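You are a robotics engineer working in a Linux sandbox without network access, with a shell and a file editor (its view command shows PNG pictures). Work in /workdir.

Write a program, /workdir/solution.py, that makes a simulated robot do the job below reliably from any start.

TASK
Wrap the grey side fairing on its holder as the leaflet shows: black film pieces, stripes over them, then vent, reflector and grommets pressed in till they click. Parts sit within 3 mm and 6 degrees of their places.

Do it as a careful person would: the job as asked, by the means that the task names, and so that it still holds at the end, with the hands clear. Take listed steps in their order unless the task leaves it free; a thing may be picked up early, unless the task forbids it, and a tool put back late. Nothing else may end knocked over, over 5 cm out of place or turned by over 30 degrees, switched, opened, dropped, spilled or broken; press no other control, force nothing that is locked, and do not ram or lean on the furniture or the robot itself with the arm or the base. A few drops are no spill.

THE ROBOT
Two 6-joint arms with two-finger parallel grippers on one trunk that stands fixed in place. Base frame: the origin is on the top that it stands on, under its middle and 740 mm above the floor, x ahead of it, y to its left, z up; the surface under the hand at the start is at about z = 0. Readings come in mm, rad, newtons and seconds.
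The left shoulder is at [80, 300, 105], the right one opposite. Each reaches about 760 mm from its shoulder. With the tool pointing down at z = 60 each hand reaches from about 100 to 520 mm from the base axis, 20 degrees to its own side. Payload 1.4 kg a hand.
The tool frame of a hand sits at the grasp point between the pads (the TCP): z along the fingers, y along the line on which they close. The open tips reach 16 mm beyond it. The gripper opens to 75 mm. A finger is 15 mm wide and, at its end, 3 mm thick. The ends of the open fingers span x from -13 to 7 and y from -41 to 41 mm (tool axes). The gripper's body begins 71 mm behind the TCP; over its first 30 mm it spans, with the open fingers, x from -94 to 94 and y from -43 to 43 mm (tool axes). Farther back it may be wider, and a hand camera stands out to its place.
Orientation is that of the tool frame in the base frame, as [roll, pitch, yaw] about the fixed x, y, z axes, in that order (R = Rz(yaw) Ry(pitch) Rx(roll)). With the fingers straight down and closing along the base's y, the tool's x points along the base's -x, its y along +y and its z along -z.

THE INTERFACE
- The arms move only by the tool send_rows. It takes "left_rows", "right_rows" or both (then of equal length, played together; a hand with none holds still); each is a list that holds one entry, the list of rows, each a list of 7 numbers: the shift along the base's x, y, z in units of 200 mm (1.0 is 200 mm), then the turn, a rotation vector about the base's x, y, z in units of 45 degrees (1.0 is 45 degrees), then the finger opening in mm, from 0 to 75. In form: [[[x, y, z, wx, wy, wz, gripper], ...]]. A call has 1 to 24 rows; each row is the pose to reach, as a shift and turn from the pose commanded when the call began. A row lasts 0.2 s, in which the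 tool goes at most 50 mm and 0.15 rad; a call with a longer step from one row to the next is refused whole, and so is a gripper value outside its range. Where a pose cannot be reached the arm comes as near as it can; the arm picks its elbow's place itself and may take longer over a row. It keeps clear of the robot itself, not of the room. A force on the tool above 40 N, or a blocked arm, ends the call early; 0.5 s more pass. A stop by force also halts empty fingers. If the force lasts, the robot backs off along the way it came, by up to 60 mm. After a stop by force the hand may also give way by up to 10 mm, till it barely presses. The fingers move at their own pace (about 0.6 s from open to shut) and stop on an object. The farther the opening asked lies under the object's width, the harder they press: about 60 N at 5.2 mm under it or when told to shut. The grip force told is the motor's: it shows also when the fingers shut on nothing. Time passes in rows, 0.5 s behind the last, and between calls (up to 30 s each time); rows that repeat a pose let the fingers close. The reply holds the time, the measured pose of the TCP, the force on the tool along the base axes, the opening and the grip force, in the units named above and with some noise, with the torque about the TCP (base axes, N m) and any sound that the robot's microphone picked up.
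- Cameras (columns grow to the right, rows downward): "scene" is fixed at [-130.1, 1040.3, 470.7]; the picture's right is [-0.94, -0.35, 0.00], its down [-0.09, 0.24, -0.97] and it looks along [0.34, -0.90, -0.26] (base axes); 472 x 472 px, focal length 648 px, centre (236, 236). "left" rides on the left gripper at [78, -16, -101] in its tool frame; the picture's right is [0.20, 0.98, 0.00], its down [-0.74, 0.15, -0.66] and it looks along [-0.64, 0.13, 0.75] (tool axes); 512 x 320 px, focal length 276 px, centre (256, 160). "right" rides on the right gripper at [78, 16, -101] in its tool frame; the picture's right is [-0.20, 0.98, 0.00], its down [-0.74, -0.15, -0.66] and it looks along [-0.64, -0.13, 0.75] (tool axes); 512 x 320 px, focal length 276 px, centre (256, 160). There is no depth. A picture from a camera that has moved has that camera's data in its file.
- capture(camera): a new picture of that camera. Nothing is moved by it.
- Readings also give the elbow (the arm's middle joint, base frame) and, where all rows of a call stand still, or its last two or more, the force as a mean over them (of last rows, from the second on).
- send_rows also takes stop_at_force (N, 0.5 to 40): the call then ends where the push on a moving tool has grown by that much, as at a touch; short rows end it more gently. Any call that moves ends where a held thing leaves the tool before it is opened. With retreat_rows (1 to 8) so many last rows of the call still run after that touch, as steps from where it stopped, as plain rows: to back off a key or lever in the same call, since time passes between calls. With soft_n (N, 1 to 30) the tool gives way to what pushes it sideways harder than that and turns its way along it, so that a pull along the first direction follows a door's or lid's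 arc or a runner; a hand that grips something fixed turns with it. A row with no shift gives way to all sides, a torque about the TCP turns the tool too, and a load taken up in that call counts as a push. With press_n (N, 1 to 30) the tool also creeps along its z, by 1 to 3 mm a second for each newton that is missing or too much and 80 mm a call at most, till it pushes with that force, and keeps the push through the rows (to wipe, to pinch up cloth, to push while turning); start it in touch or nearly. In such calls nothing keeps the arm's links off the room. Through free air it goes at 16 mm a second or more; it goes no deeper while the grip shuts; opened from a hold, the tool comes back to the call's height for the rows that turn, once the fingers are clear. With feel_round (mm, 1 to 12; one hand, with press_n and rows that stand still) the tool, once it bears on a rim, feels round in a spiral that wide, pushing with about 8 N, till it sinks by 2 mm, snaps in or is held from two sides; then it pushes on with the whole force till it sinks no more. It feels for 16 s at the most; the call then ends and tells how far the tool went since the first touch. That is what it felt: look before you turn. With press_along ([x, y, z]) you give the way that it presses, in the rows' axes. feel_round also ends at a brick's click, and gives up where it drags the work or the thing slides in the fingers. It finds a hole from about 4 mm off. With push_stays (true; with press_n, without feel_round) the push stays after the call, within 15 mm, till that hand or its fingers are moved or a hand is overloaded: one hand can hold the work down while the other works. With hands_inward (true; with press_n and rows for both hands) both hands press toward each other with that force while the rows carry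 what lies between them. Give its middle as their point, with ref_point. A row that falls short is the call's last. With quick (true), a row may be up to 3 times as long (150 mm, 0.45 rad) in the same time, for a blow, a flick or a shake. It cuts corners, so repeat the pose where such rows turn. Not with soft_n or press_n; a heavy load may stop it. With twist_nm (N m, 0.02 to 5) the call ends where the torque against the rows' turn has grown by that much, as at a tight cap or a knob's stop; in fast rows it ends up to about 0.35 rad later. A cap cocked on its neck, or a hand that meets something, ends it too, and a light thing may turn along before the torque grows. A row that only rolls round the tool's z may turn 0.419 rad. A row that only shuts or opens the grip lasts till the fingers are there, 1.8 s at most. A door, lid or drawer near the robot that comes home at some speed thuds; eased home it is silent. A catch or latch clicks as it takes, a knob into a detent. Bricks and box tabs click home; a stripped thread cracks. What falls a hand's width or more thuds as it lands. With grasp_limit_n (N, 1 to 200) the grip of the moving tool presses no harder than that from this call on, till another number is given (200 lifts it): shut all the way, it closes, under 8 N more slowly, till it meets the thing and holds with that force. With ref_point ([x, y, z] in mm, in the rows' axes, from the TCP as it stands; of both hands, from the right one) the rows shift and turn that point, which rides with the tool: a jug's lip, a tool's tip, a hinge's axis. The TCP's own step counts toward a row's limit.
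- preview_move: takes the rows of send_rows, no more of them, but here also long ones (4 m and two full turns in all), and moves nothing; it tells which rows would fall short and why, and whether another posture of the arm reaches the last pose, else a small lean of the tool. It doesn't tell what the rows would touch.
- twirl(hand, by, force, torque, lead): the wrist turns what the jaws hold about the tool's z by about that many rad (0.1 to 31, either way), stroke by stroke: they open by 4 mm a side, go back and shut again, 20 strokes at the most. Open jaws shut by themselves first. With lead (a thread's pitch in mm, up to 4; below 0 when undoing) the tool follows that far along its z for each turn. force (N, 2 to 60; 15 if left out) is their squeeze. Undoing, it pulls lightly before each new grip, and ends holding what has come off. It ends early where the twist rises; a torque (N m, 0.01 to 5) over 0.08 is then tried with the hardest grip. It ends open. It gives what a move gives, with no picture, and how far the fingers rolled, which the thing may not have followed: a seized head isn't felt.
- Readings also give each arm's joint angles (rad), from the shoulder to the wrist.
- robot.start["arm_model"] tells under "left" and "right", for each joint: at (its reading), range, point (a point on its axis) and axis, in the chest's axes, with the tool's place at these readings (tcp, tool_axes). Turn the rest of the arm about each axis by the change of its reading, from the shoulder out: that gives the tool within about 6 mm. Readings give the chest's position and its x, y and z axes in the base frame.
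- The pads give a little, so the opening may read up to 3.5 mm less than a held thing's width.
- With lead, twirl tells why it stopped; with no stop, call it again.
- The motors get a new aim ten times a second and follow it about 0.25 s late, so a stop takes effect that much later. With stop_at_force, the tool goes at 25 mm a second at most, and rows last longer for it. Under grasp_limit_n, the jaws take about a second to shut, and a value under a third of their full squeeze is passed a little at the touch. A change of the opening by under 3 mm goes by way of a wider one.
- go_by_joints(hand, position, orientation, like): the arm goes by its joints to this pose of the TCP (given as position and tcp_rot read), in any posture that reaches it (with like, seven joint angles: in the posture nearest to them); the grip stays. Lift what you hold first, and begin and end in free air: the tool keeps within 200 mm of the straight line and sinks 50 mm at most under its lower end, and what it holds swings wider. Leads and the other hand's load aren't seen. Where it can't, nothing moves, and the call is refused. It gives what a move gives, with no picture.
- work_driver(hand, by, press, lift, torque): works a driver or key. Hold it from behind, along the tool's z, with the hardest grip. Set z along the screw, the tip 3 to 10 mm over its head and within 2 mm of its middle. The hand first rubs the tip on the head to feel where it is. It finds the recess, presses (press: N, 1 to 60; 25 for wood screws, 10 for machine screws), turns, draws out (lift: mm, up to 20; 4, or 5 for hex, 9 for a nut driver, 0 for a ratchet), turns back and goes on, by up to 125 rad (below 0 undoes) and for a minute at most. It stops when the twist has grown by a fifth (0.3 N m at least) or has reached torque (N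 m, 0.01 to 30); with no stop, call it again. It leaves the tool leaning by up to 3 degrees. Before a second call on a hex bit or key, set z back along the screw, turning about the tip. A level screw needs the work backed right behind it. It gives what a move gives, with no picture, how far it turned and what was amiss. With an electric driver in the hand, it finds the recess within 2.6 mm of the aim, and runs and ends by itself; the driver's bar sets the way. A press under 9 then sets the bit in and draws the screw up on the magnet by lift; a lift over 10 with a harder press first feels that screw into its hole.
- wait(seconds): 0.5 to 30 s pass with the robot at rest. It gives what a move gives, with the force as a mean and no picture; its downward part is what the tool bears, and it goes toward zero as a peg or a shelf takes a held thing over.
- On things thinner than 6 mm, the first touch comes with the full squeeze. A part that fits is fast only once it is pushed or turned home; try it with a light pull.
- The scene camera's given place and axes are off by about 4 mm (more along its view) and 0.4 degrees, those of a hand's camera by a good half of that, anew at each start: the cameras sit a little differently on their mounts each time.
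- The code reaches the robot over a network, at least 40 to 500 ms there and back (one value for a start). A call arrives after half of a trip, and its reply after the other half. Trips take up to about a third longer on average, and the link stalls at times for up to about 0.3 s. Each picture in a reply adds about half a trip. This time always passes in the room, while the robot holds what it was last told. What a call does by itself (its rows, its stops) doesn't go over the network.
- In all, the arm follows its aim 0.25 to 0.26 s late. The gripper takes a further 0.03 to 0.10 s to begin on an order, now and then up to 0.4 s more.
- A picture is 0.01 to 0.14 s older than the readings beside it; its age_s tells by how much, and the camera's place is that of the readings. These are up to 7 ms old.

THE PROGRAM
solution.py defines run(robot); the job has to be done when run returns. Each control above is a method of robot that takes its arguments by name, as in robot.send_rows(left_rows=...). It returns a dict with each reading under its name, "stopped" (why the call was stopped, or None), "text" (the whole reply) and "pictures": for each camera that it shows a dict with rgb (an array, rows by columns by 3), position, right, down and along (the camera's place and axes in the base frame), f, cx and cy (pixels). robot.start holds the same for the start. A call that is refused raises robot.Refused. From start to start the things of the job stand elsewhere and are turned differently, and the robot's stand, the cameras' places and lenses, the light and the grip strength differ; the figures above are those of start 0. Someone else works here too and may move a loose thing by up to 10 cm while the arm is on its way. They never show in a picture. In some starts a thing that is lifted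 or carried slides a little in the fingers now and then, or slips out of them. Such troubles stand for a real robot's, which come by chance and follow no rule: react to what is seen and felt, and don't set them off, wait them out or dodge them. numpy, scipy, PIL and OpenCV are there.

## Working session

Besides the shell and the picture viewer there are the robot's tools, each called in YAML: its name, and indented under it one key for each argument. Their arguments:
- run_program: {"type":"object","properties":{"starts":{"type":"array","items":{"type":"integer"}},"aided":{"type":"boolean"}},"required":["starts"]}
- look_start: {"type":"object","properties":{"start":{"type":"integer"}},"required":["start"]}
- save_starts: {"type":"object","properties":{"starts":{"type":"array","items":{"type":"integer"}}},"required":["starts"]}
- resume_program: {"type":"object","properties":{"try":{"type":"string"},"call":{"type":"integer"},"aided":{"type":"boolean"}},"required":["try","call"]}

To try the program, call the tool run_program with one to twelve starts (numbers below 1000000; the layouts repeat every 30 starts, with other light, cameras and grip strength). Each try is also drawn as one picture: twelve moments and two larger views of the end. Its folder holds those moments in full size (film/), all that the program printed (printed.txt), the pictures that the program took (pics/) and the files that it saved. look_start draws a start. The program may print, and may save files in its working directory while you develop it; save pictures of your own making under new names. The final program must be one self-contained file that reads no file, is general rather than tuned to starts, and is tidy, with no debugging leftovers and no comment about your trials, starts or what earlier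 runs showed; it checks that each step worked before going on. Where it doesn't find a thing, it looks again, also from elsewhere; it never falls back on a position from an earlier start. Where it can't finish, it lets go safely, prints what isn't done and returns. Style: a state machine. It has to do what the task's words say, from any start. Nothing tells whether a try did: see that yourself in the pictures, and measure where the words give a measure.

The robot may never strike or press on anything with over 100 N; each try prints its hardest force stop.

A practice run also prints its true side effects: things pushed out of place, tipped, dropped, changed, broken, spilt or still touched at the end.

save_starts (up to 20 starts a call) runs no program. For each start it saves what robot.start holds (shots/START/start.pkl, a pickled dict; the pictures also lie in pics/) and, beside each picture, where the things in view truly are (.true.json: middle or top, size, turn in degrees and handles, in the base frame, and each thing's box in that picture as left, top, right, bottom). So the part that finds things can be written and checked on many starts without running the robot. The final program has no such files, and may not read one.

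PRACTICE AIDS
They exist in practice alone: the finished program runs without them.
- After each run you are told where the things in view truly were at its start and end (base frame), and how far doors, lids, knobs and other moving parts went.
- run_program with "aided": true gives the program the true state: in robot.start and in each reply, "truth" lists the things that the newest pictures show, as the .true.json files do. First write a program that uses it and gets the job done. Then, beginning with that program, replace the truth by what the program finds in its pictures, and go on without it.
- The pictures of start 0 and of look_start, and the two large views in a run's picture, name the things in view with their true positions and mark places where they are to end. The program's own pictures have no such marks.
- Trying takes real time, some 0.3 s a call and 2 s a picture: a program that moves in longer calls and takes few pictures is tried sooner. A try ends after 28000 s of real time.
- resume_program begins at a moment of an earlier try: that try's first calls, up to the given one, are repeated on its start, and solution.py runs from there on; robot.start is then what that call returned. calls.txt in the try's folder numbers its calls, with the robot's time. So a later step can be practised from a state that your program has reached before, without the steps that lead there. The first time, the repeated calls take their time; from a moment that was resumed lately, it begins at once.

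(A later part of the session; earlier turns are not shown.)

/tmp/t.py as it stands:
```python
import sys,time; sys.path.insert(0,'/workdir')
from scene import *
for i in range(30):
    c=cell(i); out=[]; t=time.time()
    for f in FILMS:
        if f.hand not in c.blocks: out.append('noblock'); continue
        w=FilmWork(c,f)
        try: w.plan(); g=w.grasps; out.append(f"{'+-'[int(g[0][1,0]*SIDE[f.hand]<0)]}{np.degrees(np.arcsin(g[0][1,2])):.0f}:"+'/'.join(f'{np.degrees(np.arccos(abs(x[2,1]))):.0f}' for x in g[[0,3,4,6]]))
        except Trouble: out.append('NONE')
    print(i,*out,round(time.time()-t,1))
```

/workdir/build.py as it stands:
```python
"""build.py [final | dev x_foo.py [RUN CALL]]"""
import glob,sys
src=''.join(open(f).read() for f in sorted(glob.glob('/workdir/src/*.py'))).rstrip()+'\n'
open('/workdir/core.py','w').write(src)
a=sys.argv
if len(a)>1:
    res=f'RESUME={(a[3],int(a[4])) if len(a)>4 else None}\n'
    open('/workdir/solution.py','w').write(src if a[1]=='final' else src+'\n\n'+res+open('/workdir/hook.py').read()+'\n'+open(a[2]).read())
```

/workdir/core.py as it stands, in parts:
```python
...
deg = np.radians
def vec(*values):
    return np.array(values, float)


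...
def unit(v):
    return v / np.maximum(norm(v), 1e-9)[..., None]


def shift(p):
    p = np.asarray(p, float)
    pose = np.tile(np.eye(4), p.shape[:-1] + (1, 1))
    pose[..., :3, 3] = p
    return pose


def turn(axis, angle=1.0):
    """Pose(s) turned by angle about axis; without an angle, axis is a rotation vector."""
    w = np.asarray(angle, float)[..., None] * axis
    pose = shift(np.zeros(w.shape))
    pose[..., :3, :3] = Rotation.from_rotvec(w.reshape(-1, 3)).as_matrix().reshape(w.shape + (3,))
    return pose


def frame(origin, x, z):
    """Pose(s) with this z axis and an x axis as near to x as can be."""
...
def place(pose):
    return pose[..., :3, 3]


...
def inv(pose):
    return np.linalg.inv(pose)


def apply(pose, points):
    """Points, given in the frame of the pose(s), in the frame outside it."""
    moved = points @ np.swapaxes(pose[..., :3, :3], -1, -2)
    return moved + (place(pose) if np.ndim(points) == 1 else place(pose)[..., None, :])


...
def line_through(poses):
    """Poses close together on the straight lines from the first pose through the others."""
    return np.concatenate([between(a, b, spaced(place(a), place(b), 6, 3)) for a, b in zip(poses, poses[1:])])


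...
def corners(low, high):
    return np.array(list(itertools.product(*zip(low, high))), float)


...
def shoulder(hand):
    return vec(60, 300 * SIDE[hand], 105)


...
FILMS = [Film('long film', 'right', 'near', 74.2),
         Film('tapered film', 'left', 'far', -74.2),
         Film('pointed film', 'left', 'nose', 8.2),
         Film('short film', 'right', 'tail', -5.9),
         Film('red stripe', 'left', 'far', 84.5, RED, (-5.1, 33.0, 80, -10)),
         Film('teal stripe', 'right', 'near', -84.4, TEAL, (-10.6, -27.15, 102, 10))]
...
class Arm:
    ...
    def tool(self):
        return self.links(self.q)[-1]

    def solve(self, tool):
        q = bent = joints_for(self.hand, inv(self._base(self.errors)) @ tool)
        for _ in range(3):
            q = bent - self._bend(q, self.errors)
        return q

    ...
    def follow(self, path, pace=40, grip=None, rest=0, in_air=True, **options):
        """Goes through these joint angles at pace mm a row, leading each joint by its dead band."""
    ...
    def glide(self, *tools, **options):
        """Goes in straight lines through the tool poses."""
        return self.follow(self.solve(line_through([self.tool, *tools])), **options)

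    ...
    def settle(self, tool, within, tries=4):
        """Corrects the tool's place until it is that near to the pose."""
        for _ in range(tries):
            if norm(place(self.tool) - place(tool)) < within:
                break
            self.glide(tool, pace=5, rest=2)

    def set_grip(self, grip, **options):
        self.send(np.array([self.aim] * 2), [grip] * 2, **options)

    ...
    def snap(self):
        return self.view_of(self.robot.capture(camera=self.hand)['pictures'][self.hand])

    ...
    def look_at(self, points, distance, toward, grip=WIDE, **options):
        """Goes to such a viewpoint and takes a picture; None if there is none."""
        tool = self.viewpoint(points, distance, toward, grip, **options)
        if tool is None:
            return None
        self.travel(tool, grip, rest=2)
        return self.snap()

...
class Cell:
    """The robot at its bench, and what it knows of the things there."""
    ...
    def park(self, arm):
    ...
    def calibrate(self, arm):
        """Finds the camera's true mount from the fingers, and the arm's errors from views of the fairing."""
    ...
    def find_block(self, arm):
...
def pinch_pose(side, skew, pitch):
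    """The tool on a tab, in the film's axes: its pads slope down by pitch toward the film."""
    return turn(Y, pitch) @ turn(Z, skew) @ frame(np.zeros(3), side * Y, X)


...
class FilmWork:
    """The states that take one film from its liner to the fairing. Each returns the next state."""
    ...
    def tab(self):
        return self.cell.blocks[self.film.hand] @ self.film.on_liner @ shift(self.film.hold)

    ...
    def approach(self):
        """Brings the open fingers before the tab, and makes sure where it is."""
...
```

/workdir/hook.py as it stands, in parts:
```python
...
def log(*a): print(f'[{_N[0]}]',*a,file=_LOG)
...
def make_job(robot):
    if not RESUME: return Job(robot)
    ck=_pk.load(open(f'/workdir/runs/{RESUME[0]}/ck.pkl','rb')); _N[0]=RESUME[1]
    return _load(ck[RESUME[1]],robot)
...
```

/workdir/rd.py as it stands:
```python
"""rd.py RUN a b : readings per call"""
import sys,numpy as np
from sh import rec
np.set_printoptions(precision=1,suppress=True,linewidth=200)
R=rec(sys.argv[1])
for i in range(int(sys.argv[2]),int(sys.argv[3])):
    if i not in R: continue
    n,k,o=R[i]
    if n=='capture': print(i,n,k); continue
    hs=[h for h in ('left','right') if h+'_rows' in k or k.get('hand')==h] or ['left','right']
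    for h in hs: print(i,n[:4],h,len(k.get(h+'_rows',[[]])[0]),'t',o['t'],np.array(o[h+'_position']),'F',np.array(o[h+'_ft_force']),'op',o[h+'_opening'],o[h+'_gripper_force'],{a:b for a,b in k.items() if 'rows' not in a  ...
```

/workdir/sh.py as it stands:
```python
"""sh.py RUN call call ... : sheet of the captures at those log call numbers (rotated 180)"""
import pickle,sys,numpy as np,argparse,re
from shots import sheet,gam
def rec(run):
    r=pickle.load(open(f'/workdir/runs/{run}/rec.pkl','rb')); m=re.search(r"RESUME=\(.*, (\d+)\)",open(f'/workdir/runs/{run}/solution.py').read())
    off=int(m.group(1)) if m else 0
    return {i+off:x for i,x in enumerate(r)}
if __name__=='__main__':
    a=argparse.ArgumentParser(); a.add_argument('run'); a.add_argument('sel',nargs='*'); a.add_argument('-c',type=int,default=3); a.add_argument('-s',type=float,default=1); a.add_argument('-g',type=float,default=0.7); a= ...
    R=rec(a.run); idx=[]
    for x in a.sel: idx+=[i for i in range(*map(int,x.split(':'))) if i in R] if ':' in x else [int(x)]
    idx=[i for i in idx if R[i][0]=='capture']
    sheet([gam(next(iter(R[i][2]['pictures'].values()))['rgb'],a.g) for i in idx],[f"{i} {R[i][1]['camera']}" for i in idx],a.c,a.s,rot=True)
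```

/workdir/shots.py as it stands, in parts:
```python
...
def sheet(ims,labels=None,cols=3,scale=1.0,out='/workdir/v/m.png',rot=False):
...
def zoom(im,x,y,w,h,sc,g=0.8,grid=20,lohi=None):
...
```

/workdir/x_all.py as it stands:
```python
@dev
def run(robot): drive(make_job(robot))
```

View /workdir/v/m.png

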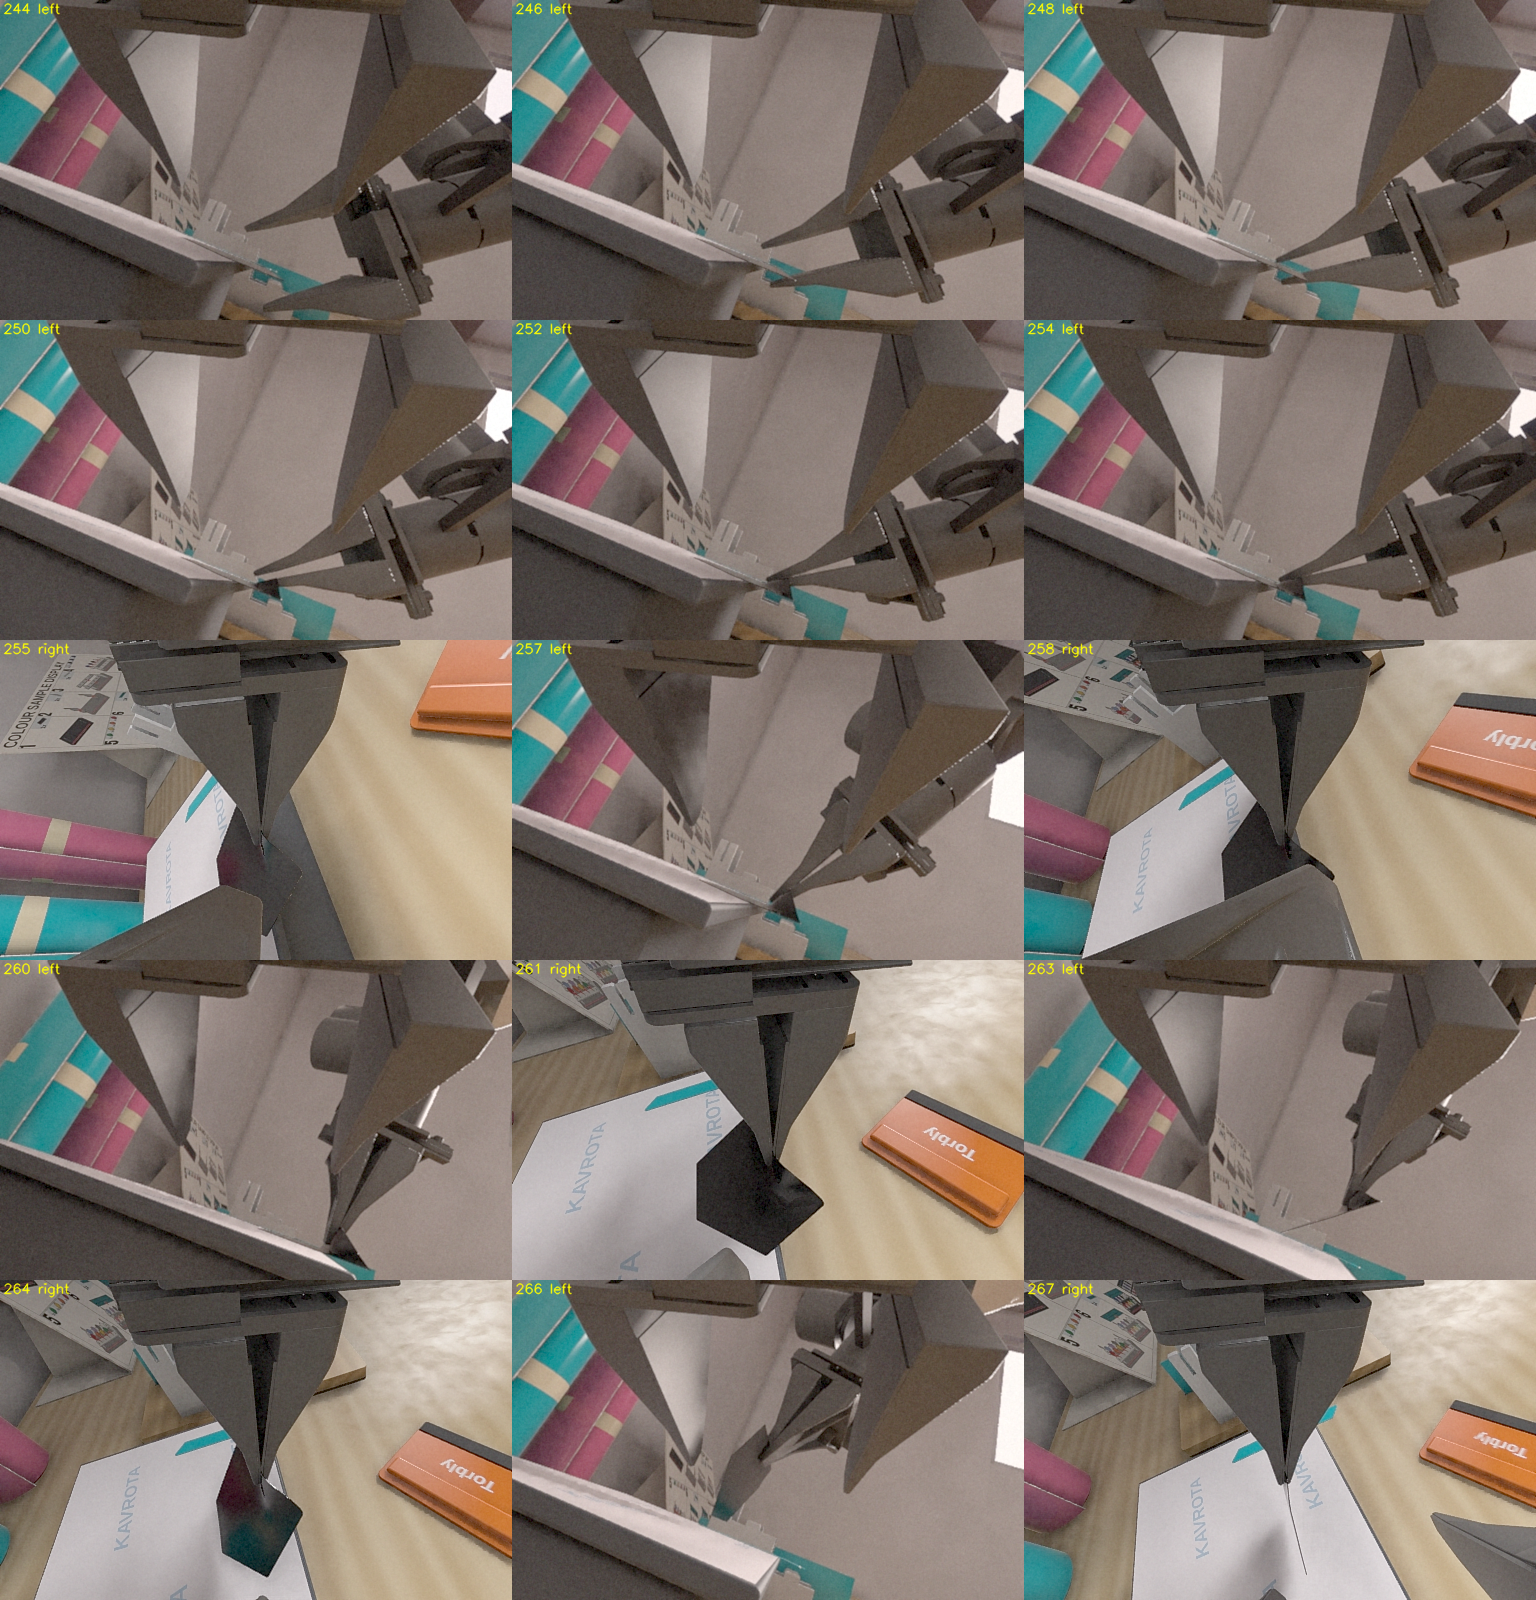

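```bash
cd /workdir; cat > x_peel.py <<'EOF'
@dev
def run(robot):
    job=make_job(robot); w=job.state.__self__; arm=w.holder; T=w.tab(); G=w.grasps[0]; o=arm.other
    arm.glide(T@G@shift(-25*Z),T@G,pace=8,rest=2); arm.settle(T@G,1.5)
    o.look_at(apply(T,corners((-15,-30,3),(30,30,5))),150,vec(-0.15,-0.85,-0.5))
    arm.set_grip(0); last=T@G
    for p,x,z in ((50,2,8),(65,4,10),(80,6,12),(95,8,14),(95,12,20),(95,18,27),(90,26,36),(85,36,48),(80,46,65)):
        goal=T@shift([x,0,z])@pinch_pose(1,0,deg(p))
        arm.follow(arm.solve(line_through([last,goal])),pace=6,rest=2,in_air=False); last=goal
        log(p,x,z,apply(inv(T),place(arm.tool)),'pitch %.0f'%np.degrees(np.arctan2(-arm.tool[2,2],arm.tool[0,2])),arm.force); o.snap()
EOF
python3 build.py dev x_peel.py 017_start3 240
```

```text
(no output)
```

resume_program:
  try: "017_start3"
  call: 240

```text
start 3: the program ran to its end; ended at 516 s after 23 calls; force stops 0; side effects: wp liner r is still touched; wp tail is still touched; picture: runs/020_start3/film.png
truly, at the start (base frame, mm): long black film piece middle [434.0, -257.0, 70.0], turned 180.0 degrees; teal vinyl stripe middle [402.0, -413.0, 70.0], turned 180.0 degrees; tapered black film piece middle [429.0, 196.0, 70.0], turned 0.0 degrees; red vinyl stripe middle [391.0, 354.0, 70.0], turned 0.0 degrees; pointed black film piece middle [390.0, 277.0, 70.0], turned 0.0 degrees; short black film piece middle [380.0, -337.0, 70.0], turned 180.0 degrees; black vent grille middle [193.0, 224.0, 10.0], turned 10.0 degrees; orange reflector middle [343.0, 241.0, 10.0], turned 175.0 degrees; rubber grommet middle [345.0, 146.0, 9.0], turned 39.0 degrees; rubber grommet middle [547.0, 66.0, 9.0], turned -1.0 degrees;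 rubber grommet middle [481.0, -183.0, 16.0], turned -51.0 degrees; liner block middle [459.0, 270.0, 35.0], turned -90.0 degrees; liner block middle [459.0, -330.0, 35.0], turned -90.0 degrees; orange felt squeegee middle [237.0, -358.0, 5.0], turned -59.0 degrees; stepped side panel middle [394.0, -520.0, 64.0], turned -90.0 degrees; grey side fairing middle [318.0, -41.0, 27.0], turned -90.0 degrees
truly, at the end (base frame, mm): long black film piece middle [283.0, -29.0, 35.0], turned -90.0 degrees; teal vinyl stripe middle [414.0, -411.0, 103.0], turned -174.0 degrees; tapered black film piece middle [357.0, -36.0, 35.0], turned -89.0 degrees; red vinyl stripe middle [396.0, 354.0, 70.0], turned 0.0 degrees; pointed black film piece middle [313.0, 58.0, 34.0], turned -88.0 degrees; short black film piece middle [384.0, -336.0, 115.0], turned -174.0 degrees; black vent grille middle [193.0, 224.0, 10.0], turned 10.0 degrees; orange reflector middle [343.0, 241.0, 10.0], turned 175.0 degrees; rubber grommet middle [345.0, 146.0, 9.0], turned 39.0 degrees; rubber grommet middle [547.0, 66.0, 9.0], turned -1.0 degrees; liner block middle [450.0, -322.0, 54.0], turned -84.0 degrees; orange felt squeegee middle [237.0, -358.0, 5.0], turned -59.0 degrees; stepped side panel middle [394.0, -520.0, 64.0], turned -90.0 degrees; slotted rack middle [385.0, -565.0, 9.0], turned -90.0 degrees; fittings board middle [481.0, -31.0, 8.0], turned -95.0 degrees; grey side fairing middle [318.0, -40.0, 27.0], turned -90.0 degrees
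```

```bash
cd /workdir; cat runs/020_start3/log.txt; cat > zs.py <<'EOF'
import sys
from sh import *
from shots import zoom
R=rec(sys.argv[1]); x,y,w,h,sc,cols=map(int,sys.argv[2:8]); im=lambda i: np.ascontiguousarray(next(iter(R[i][2]['pictures'].values()))['rgb'][::-1,::-1])
I=[int(a) for a in sys.argv[8:]] or [i for i in R if R[i][0]=='capture']
sheet([zoom(im(i),x,y,w,h,sc,0.6,0) for i in I],I,cols=cols)
EOF
python3 zs.py 020_start3 150 160 190 160 2 4
```

```text
[246] 50 2 8 [1.16 0.34 3.46] pitch 51 [ 1.4  0.6 -2.4]
[248] 65 4 10 [ 2.26 -0.11  4.53] pitch 66 [-0.4  0.2 -5.3]
[250] 80 6 12 [0.2  0.27 5.01] pitch 81 [-5.3 -1.7 -1.7]
[252] 95 8 14 [-16.     0.26  10.02] pitch 100 [-9.7 -0.4 -5.6]
[254] 95 12 20 [-15.67  -0.53  11.56] pitch 101 [-10.9   0.4  -7.2]
[256] 95 18 27 [-13.46  -1.97  16.56] pitch 102 [-10.9   0.9  -6.4]
[258] 90 26 36 [-11.19  -4.38  18.98] pitch 100 [-7.6  0.1 -7.6]
[260] 85 36 48 [-5.88 -5.21 26.86] pitch 96 [ -9.8  -1.4 -10.8]
[262] 80 46 65 [ 9.28 -3.57 47.71] pitch 89 [-5.1 -2.2 -5. ]
[263] cpu 0.584964188
```

View /workdir/v/m.png

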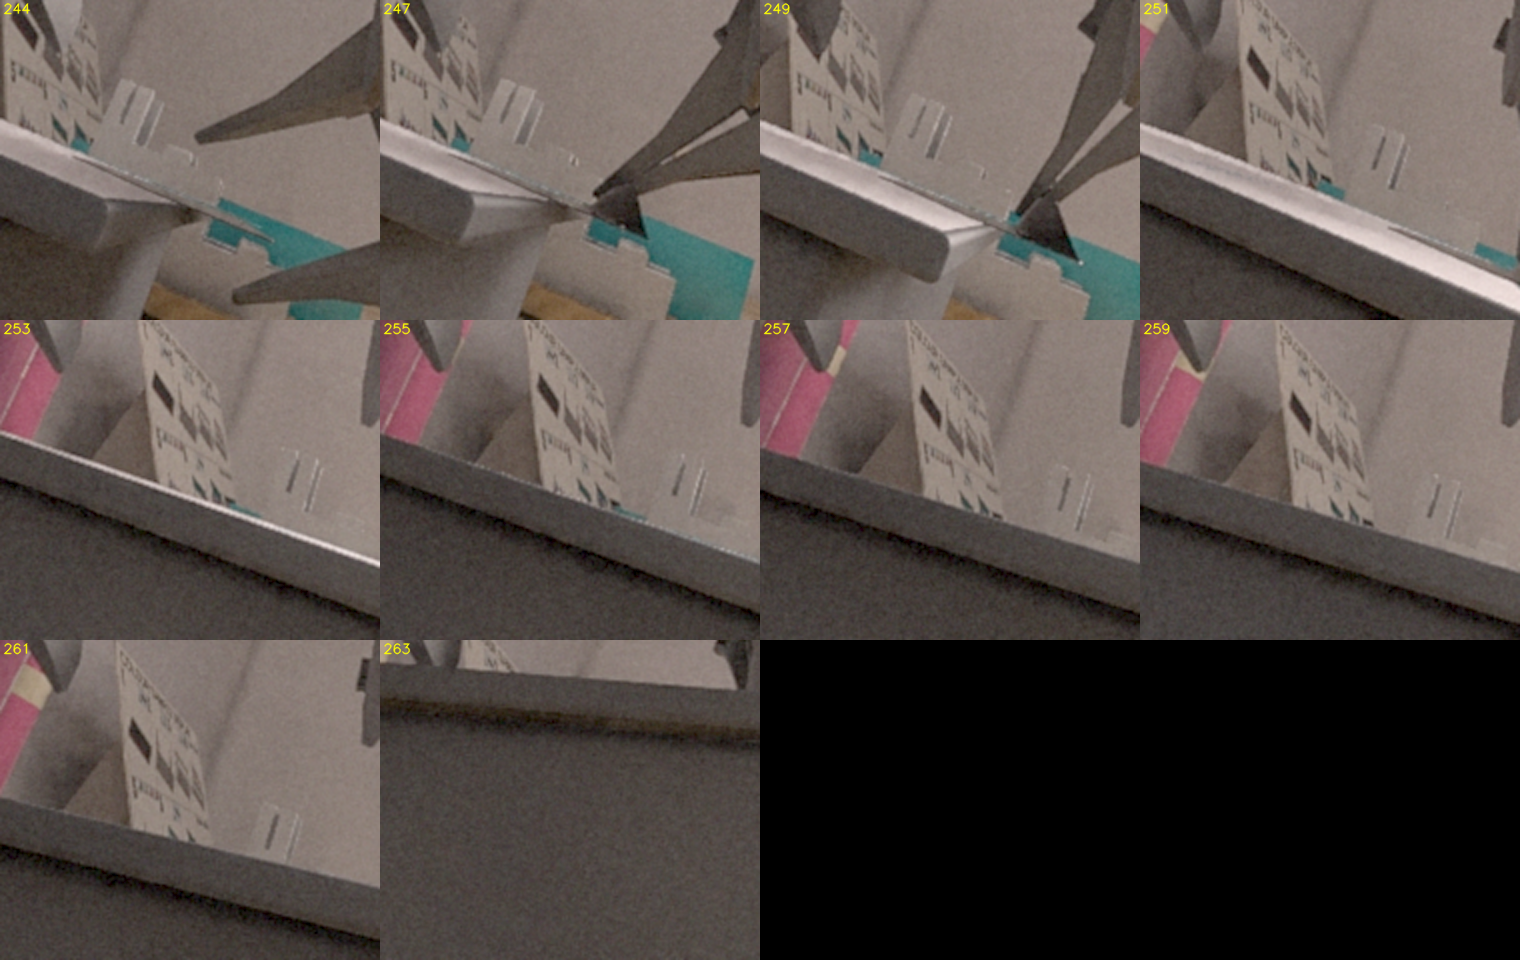

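```bash
cd /workdir; for r in 016_start3 017_start3 018_start3 019_start3 020_start3; do echo $r $(stat -c '%y' runs/$r/solution.py runs/$r/film.png runs/$r/log.txt| cut -c12-19); done; stat -c '%y %n' solution.py x_peel.py x_all.py /tmp/t.py sh.py rd.py zs.py| cut -c12-19,36-; ls -lt --time-style=full-iso /tmp/bash_jobs.*/ | head -20 | cut -c40-
```

```text
016_start3 18:12:51 00:00:00 18:15:01
017_start3 18:30:15 00:00:00 18:43:28
018_start3 18:46:18 00:00:00 19:00:39
019_start3 19:02:57 00:00:00 19:04:29
020_start3 19:07:39 00:00:00 19:09:06
19:07:20 solution.py
19:07:20 x_peel.py
18:27:54 x_all.py
18:27:54 /tmp/t.py
18:44:45 sh.py
18:45:10 rd.py
19:10:07 zs.py

3 19:10:40.626476192 +0000 b6382c727ad8
```

```bash
cd /workdir; rm -rf cnt; mkdir cnt; chmod 777 cnt; cat >> hook.py <<'EOF'
def variant():
    import os,re
    log('cwd',os.getcwd()); m=re.search(r'start(\d+)',os.getcwd())
    if m: return int(m.group(1))//30
    for k in range(100):
        try: os.mkdir(f'/workdir/cnt/{k}'); return k
        except FileExistsError: pass
def half_survey(c,hand):
    for arm in c.arms.values():
        up = shift(75 * Z) @ arm.tool; outward = unit(np.cross(Z, place(up) - shoulder(arm.hand)))
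        arm.glide(frame(place(up), up[:3, 0], apply(turn(outward, deg(-20)), -Z)))
    arm=c.arms[hand]; c.park(arm.other); c.calibrate(arm); c.find_block(arm); del c.bench.solids['unknown']
EOF
cat > x_peel.py <<'EOF'
# hold x, hold y, pinch pitch, heading of peel (deg), theta, end pitch, end roll
V=[(-14.7,18,35,0,70,40,0),(-14.7,18,35,-35,80,40,0),(-21,20,35,0,70,40,0),(-21,20,35,-35,80,40,0),
   (-19.5,-2,35,0,70,40,0),(-14.7,-4,18,0,55,18,0),(-14.7,-4,35,0,55,35,25),(-14.7,18,35,-20,70,40,25),
   (-21,20,20,-20,60,20,20),(-14.7,-28,35,25,70,40,0),(-14.7,-4,35,0,45,60,0),(-21,20,50,-35,100,60,0)]
@dev
def run(robot):
    c=Cell(robot); k=variant()%12; half_survey(c,'right'); hx,hy,p,hd,th,p1,r1=V[k]; log('variant',k,V[k])
    f=FILMS[3]; w=FilmWork(c,f); w.approach(); arm=w.holder
    f.hold=vec(hx,hy,0); T=w.tab(); G=pinch_pose(1,0,deg(p))
    arm.glide(T@G@shift(-25*Z),T@G,pace=8,rest=2); arm.settle(T@G,1.5); arm.set_grip(0); last=T@G; arm.snap()
    for s in (8,16,24,32,42,55,70):
        u=min(s/24,1); d=apply(turn(Z,deg(hd)),s*vec(1-np.cos(deg(th)),0,np.sin(deg(th))))
        goal=T@shift(d)@turn(X,deg(r1)*u)@pinch_pose(1,0,deg(p+(p1-p)*u))
        arm.follow(arm.solve(line_through([last,goal])),pace=4,rest=1,in_air=False); last=goal
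        log('peel',s,'lag',(d-apply(inv(T),place(arm.tool))).round(),arm.force)
        if s in (16,32,70): arm.snap()
EOF
python3 build.py dev x_peel.py
```

```text
(no output)
```

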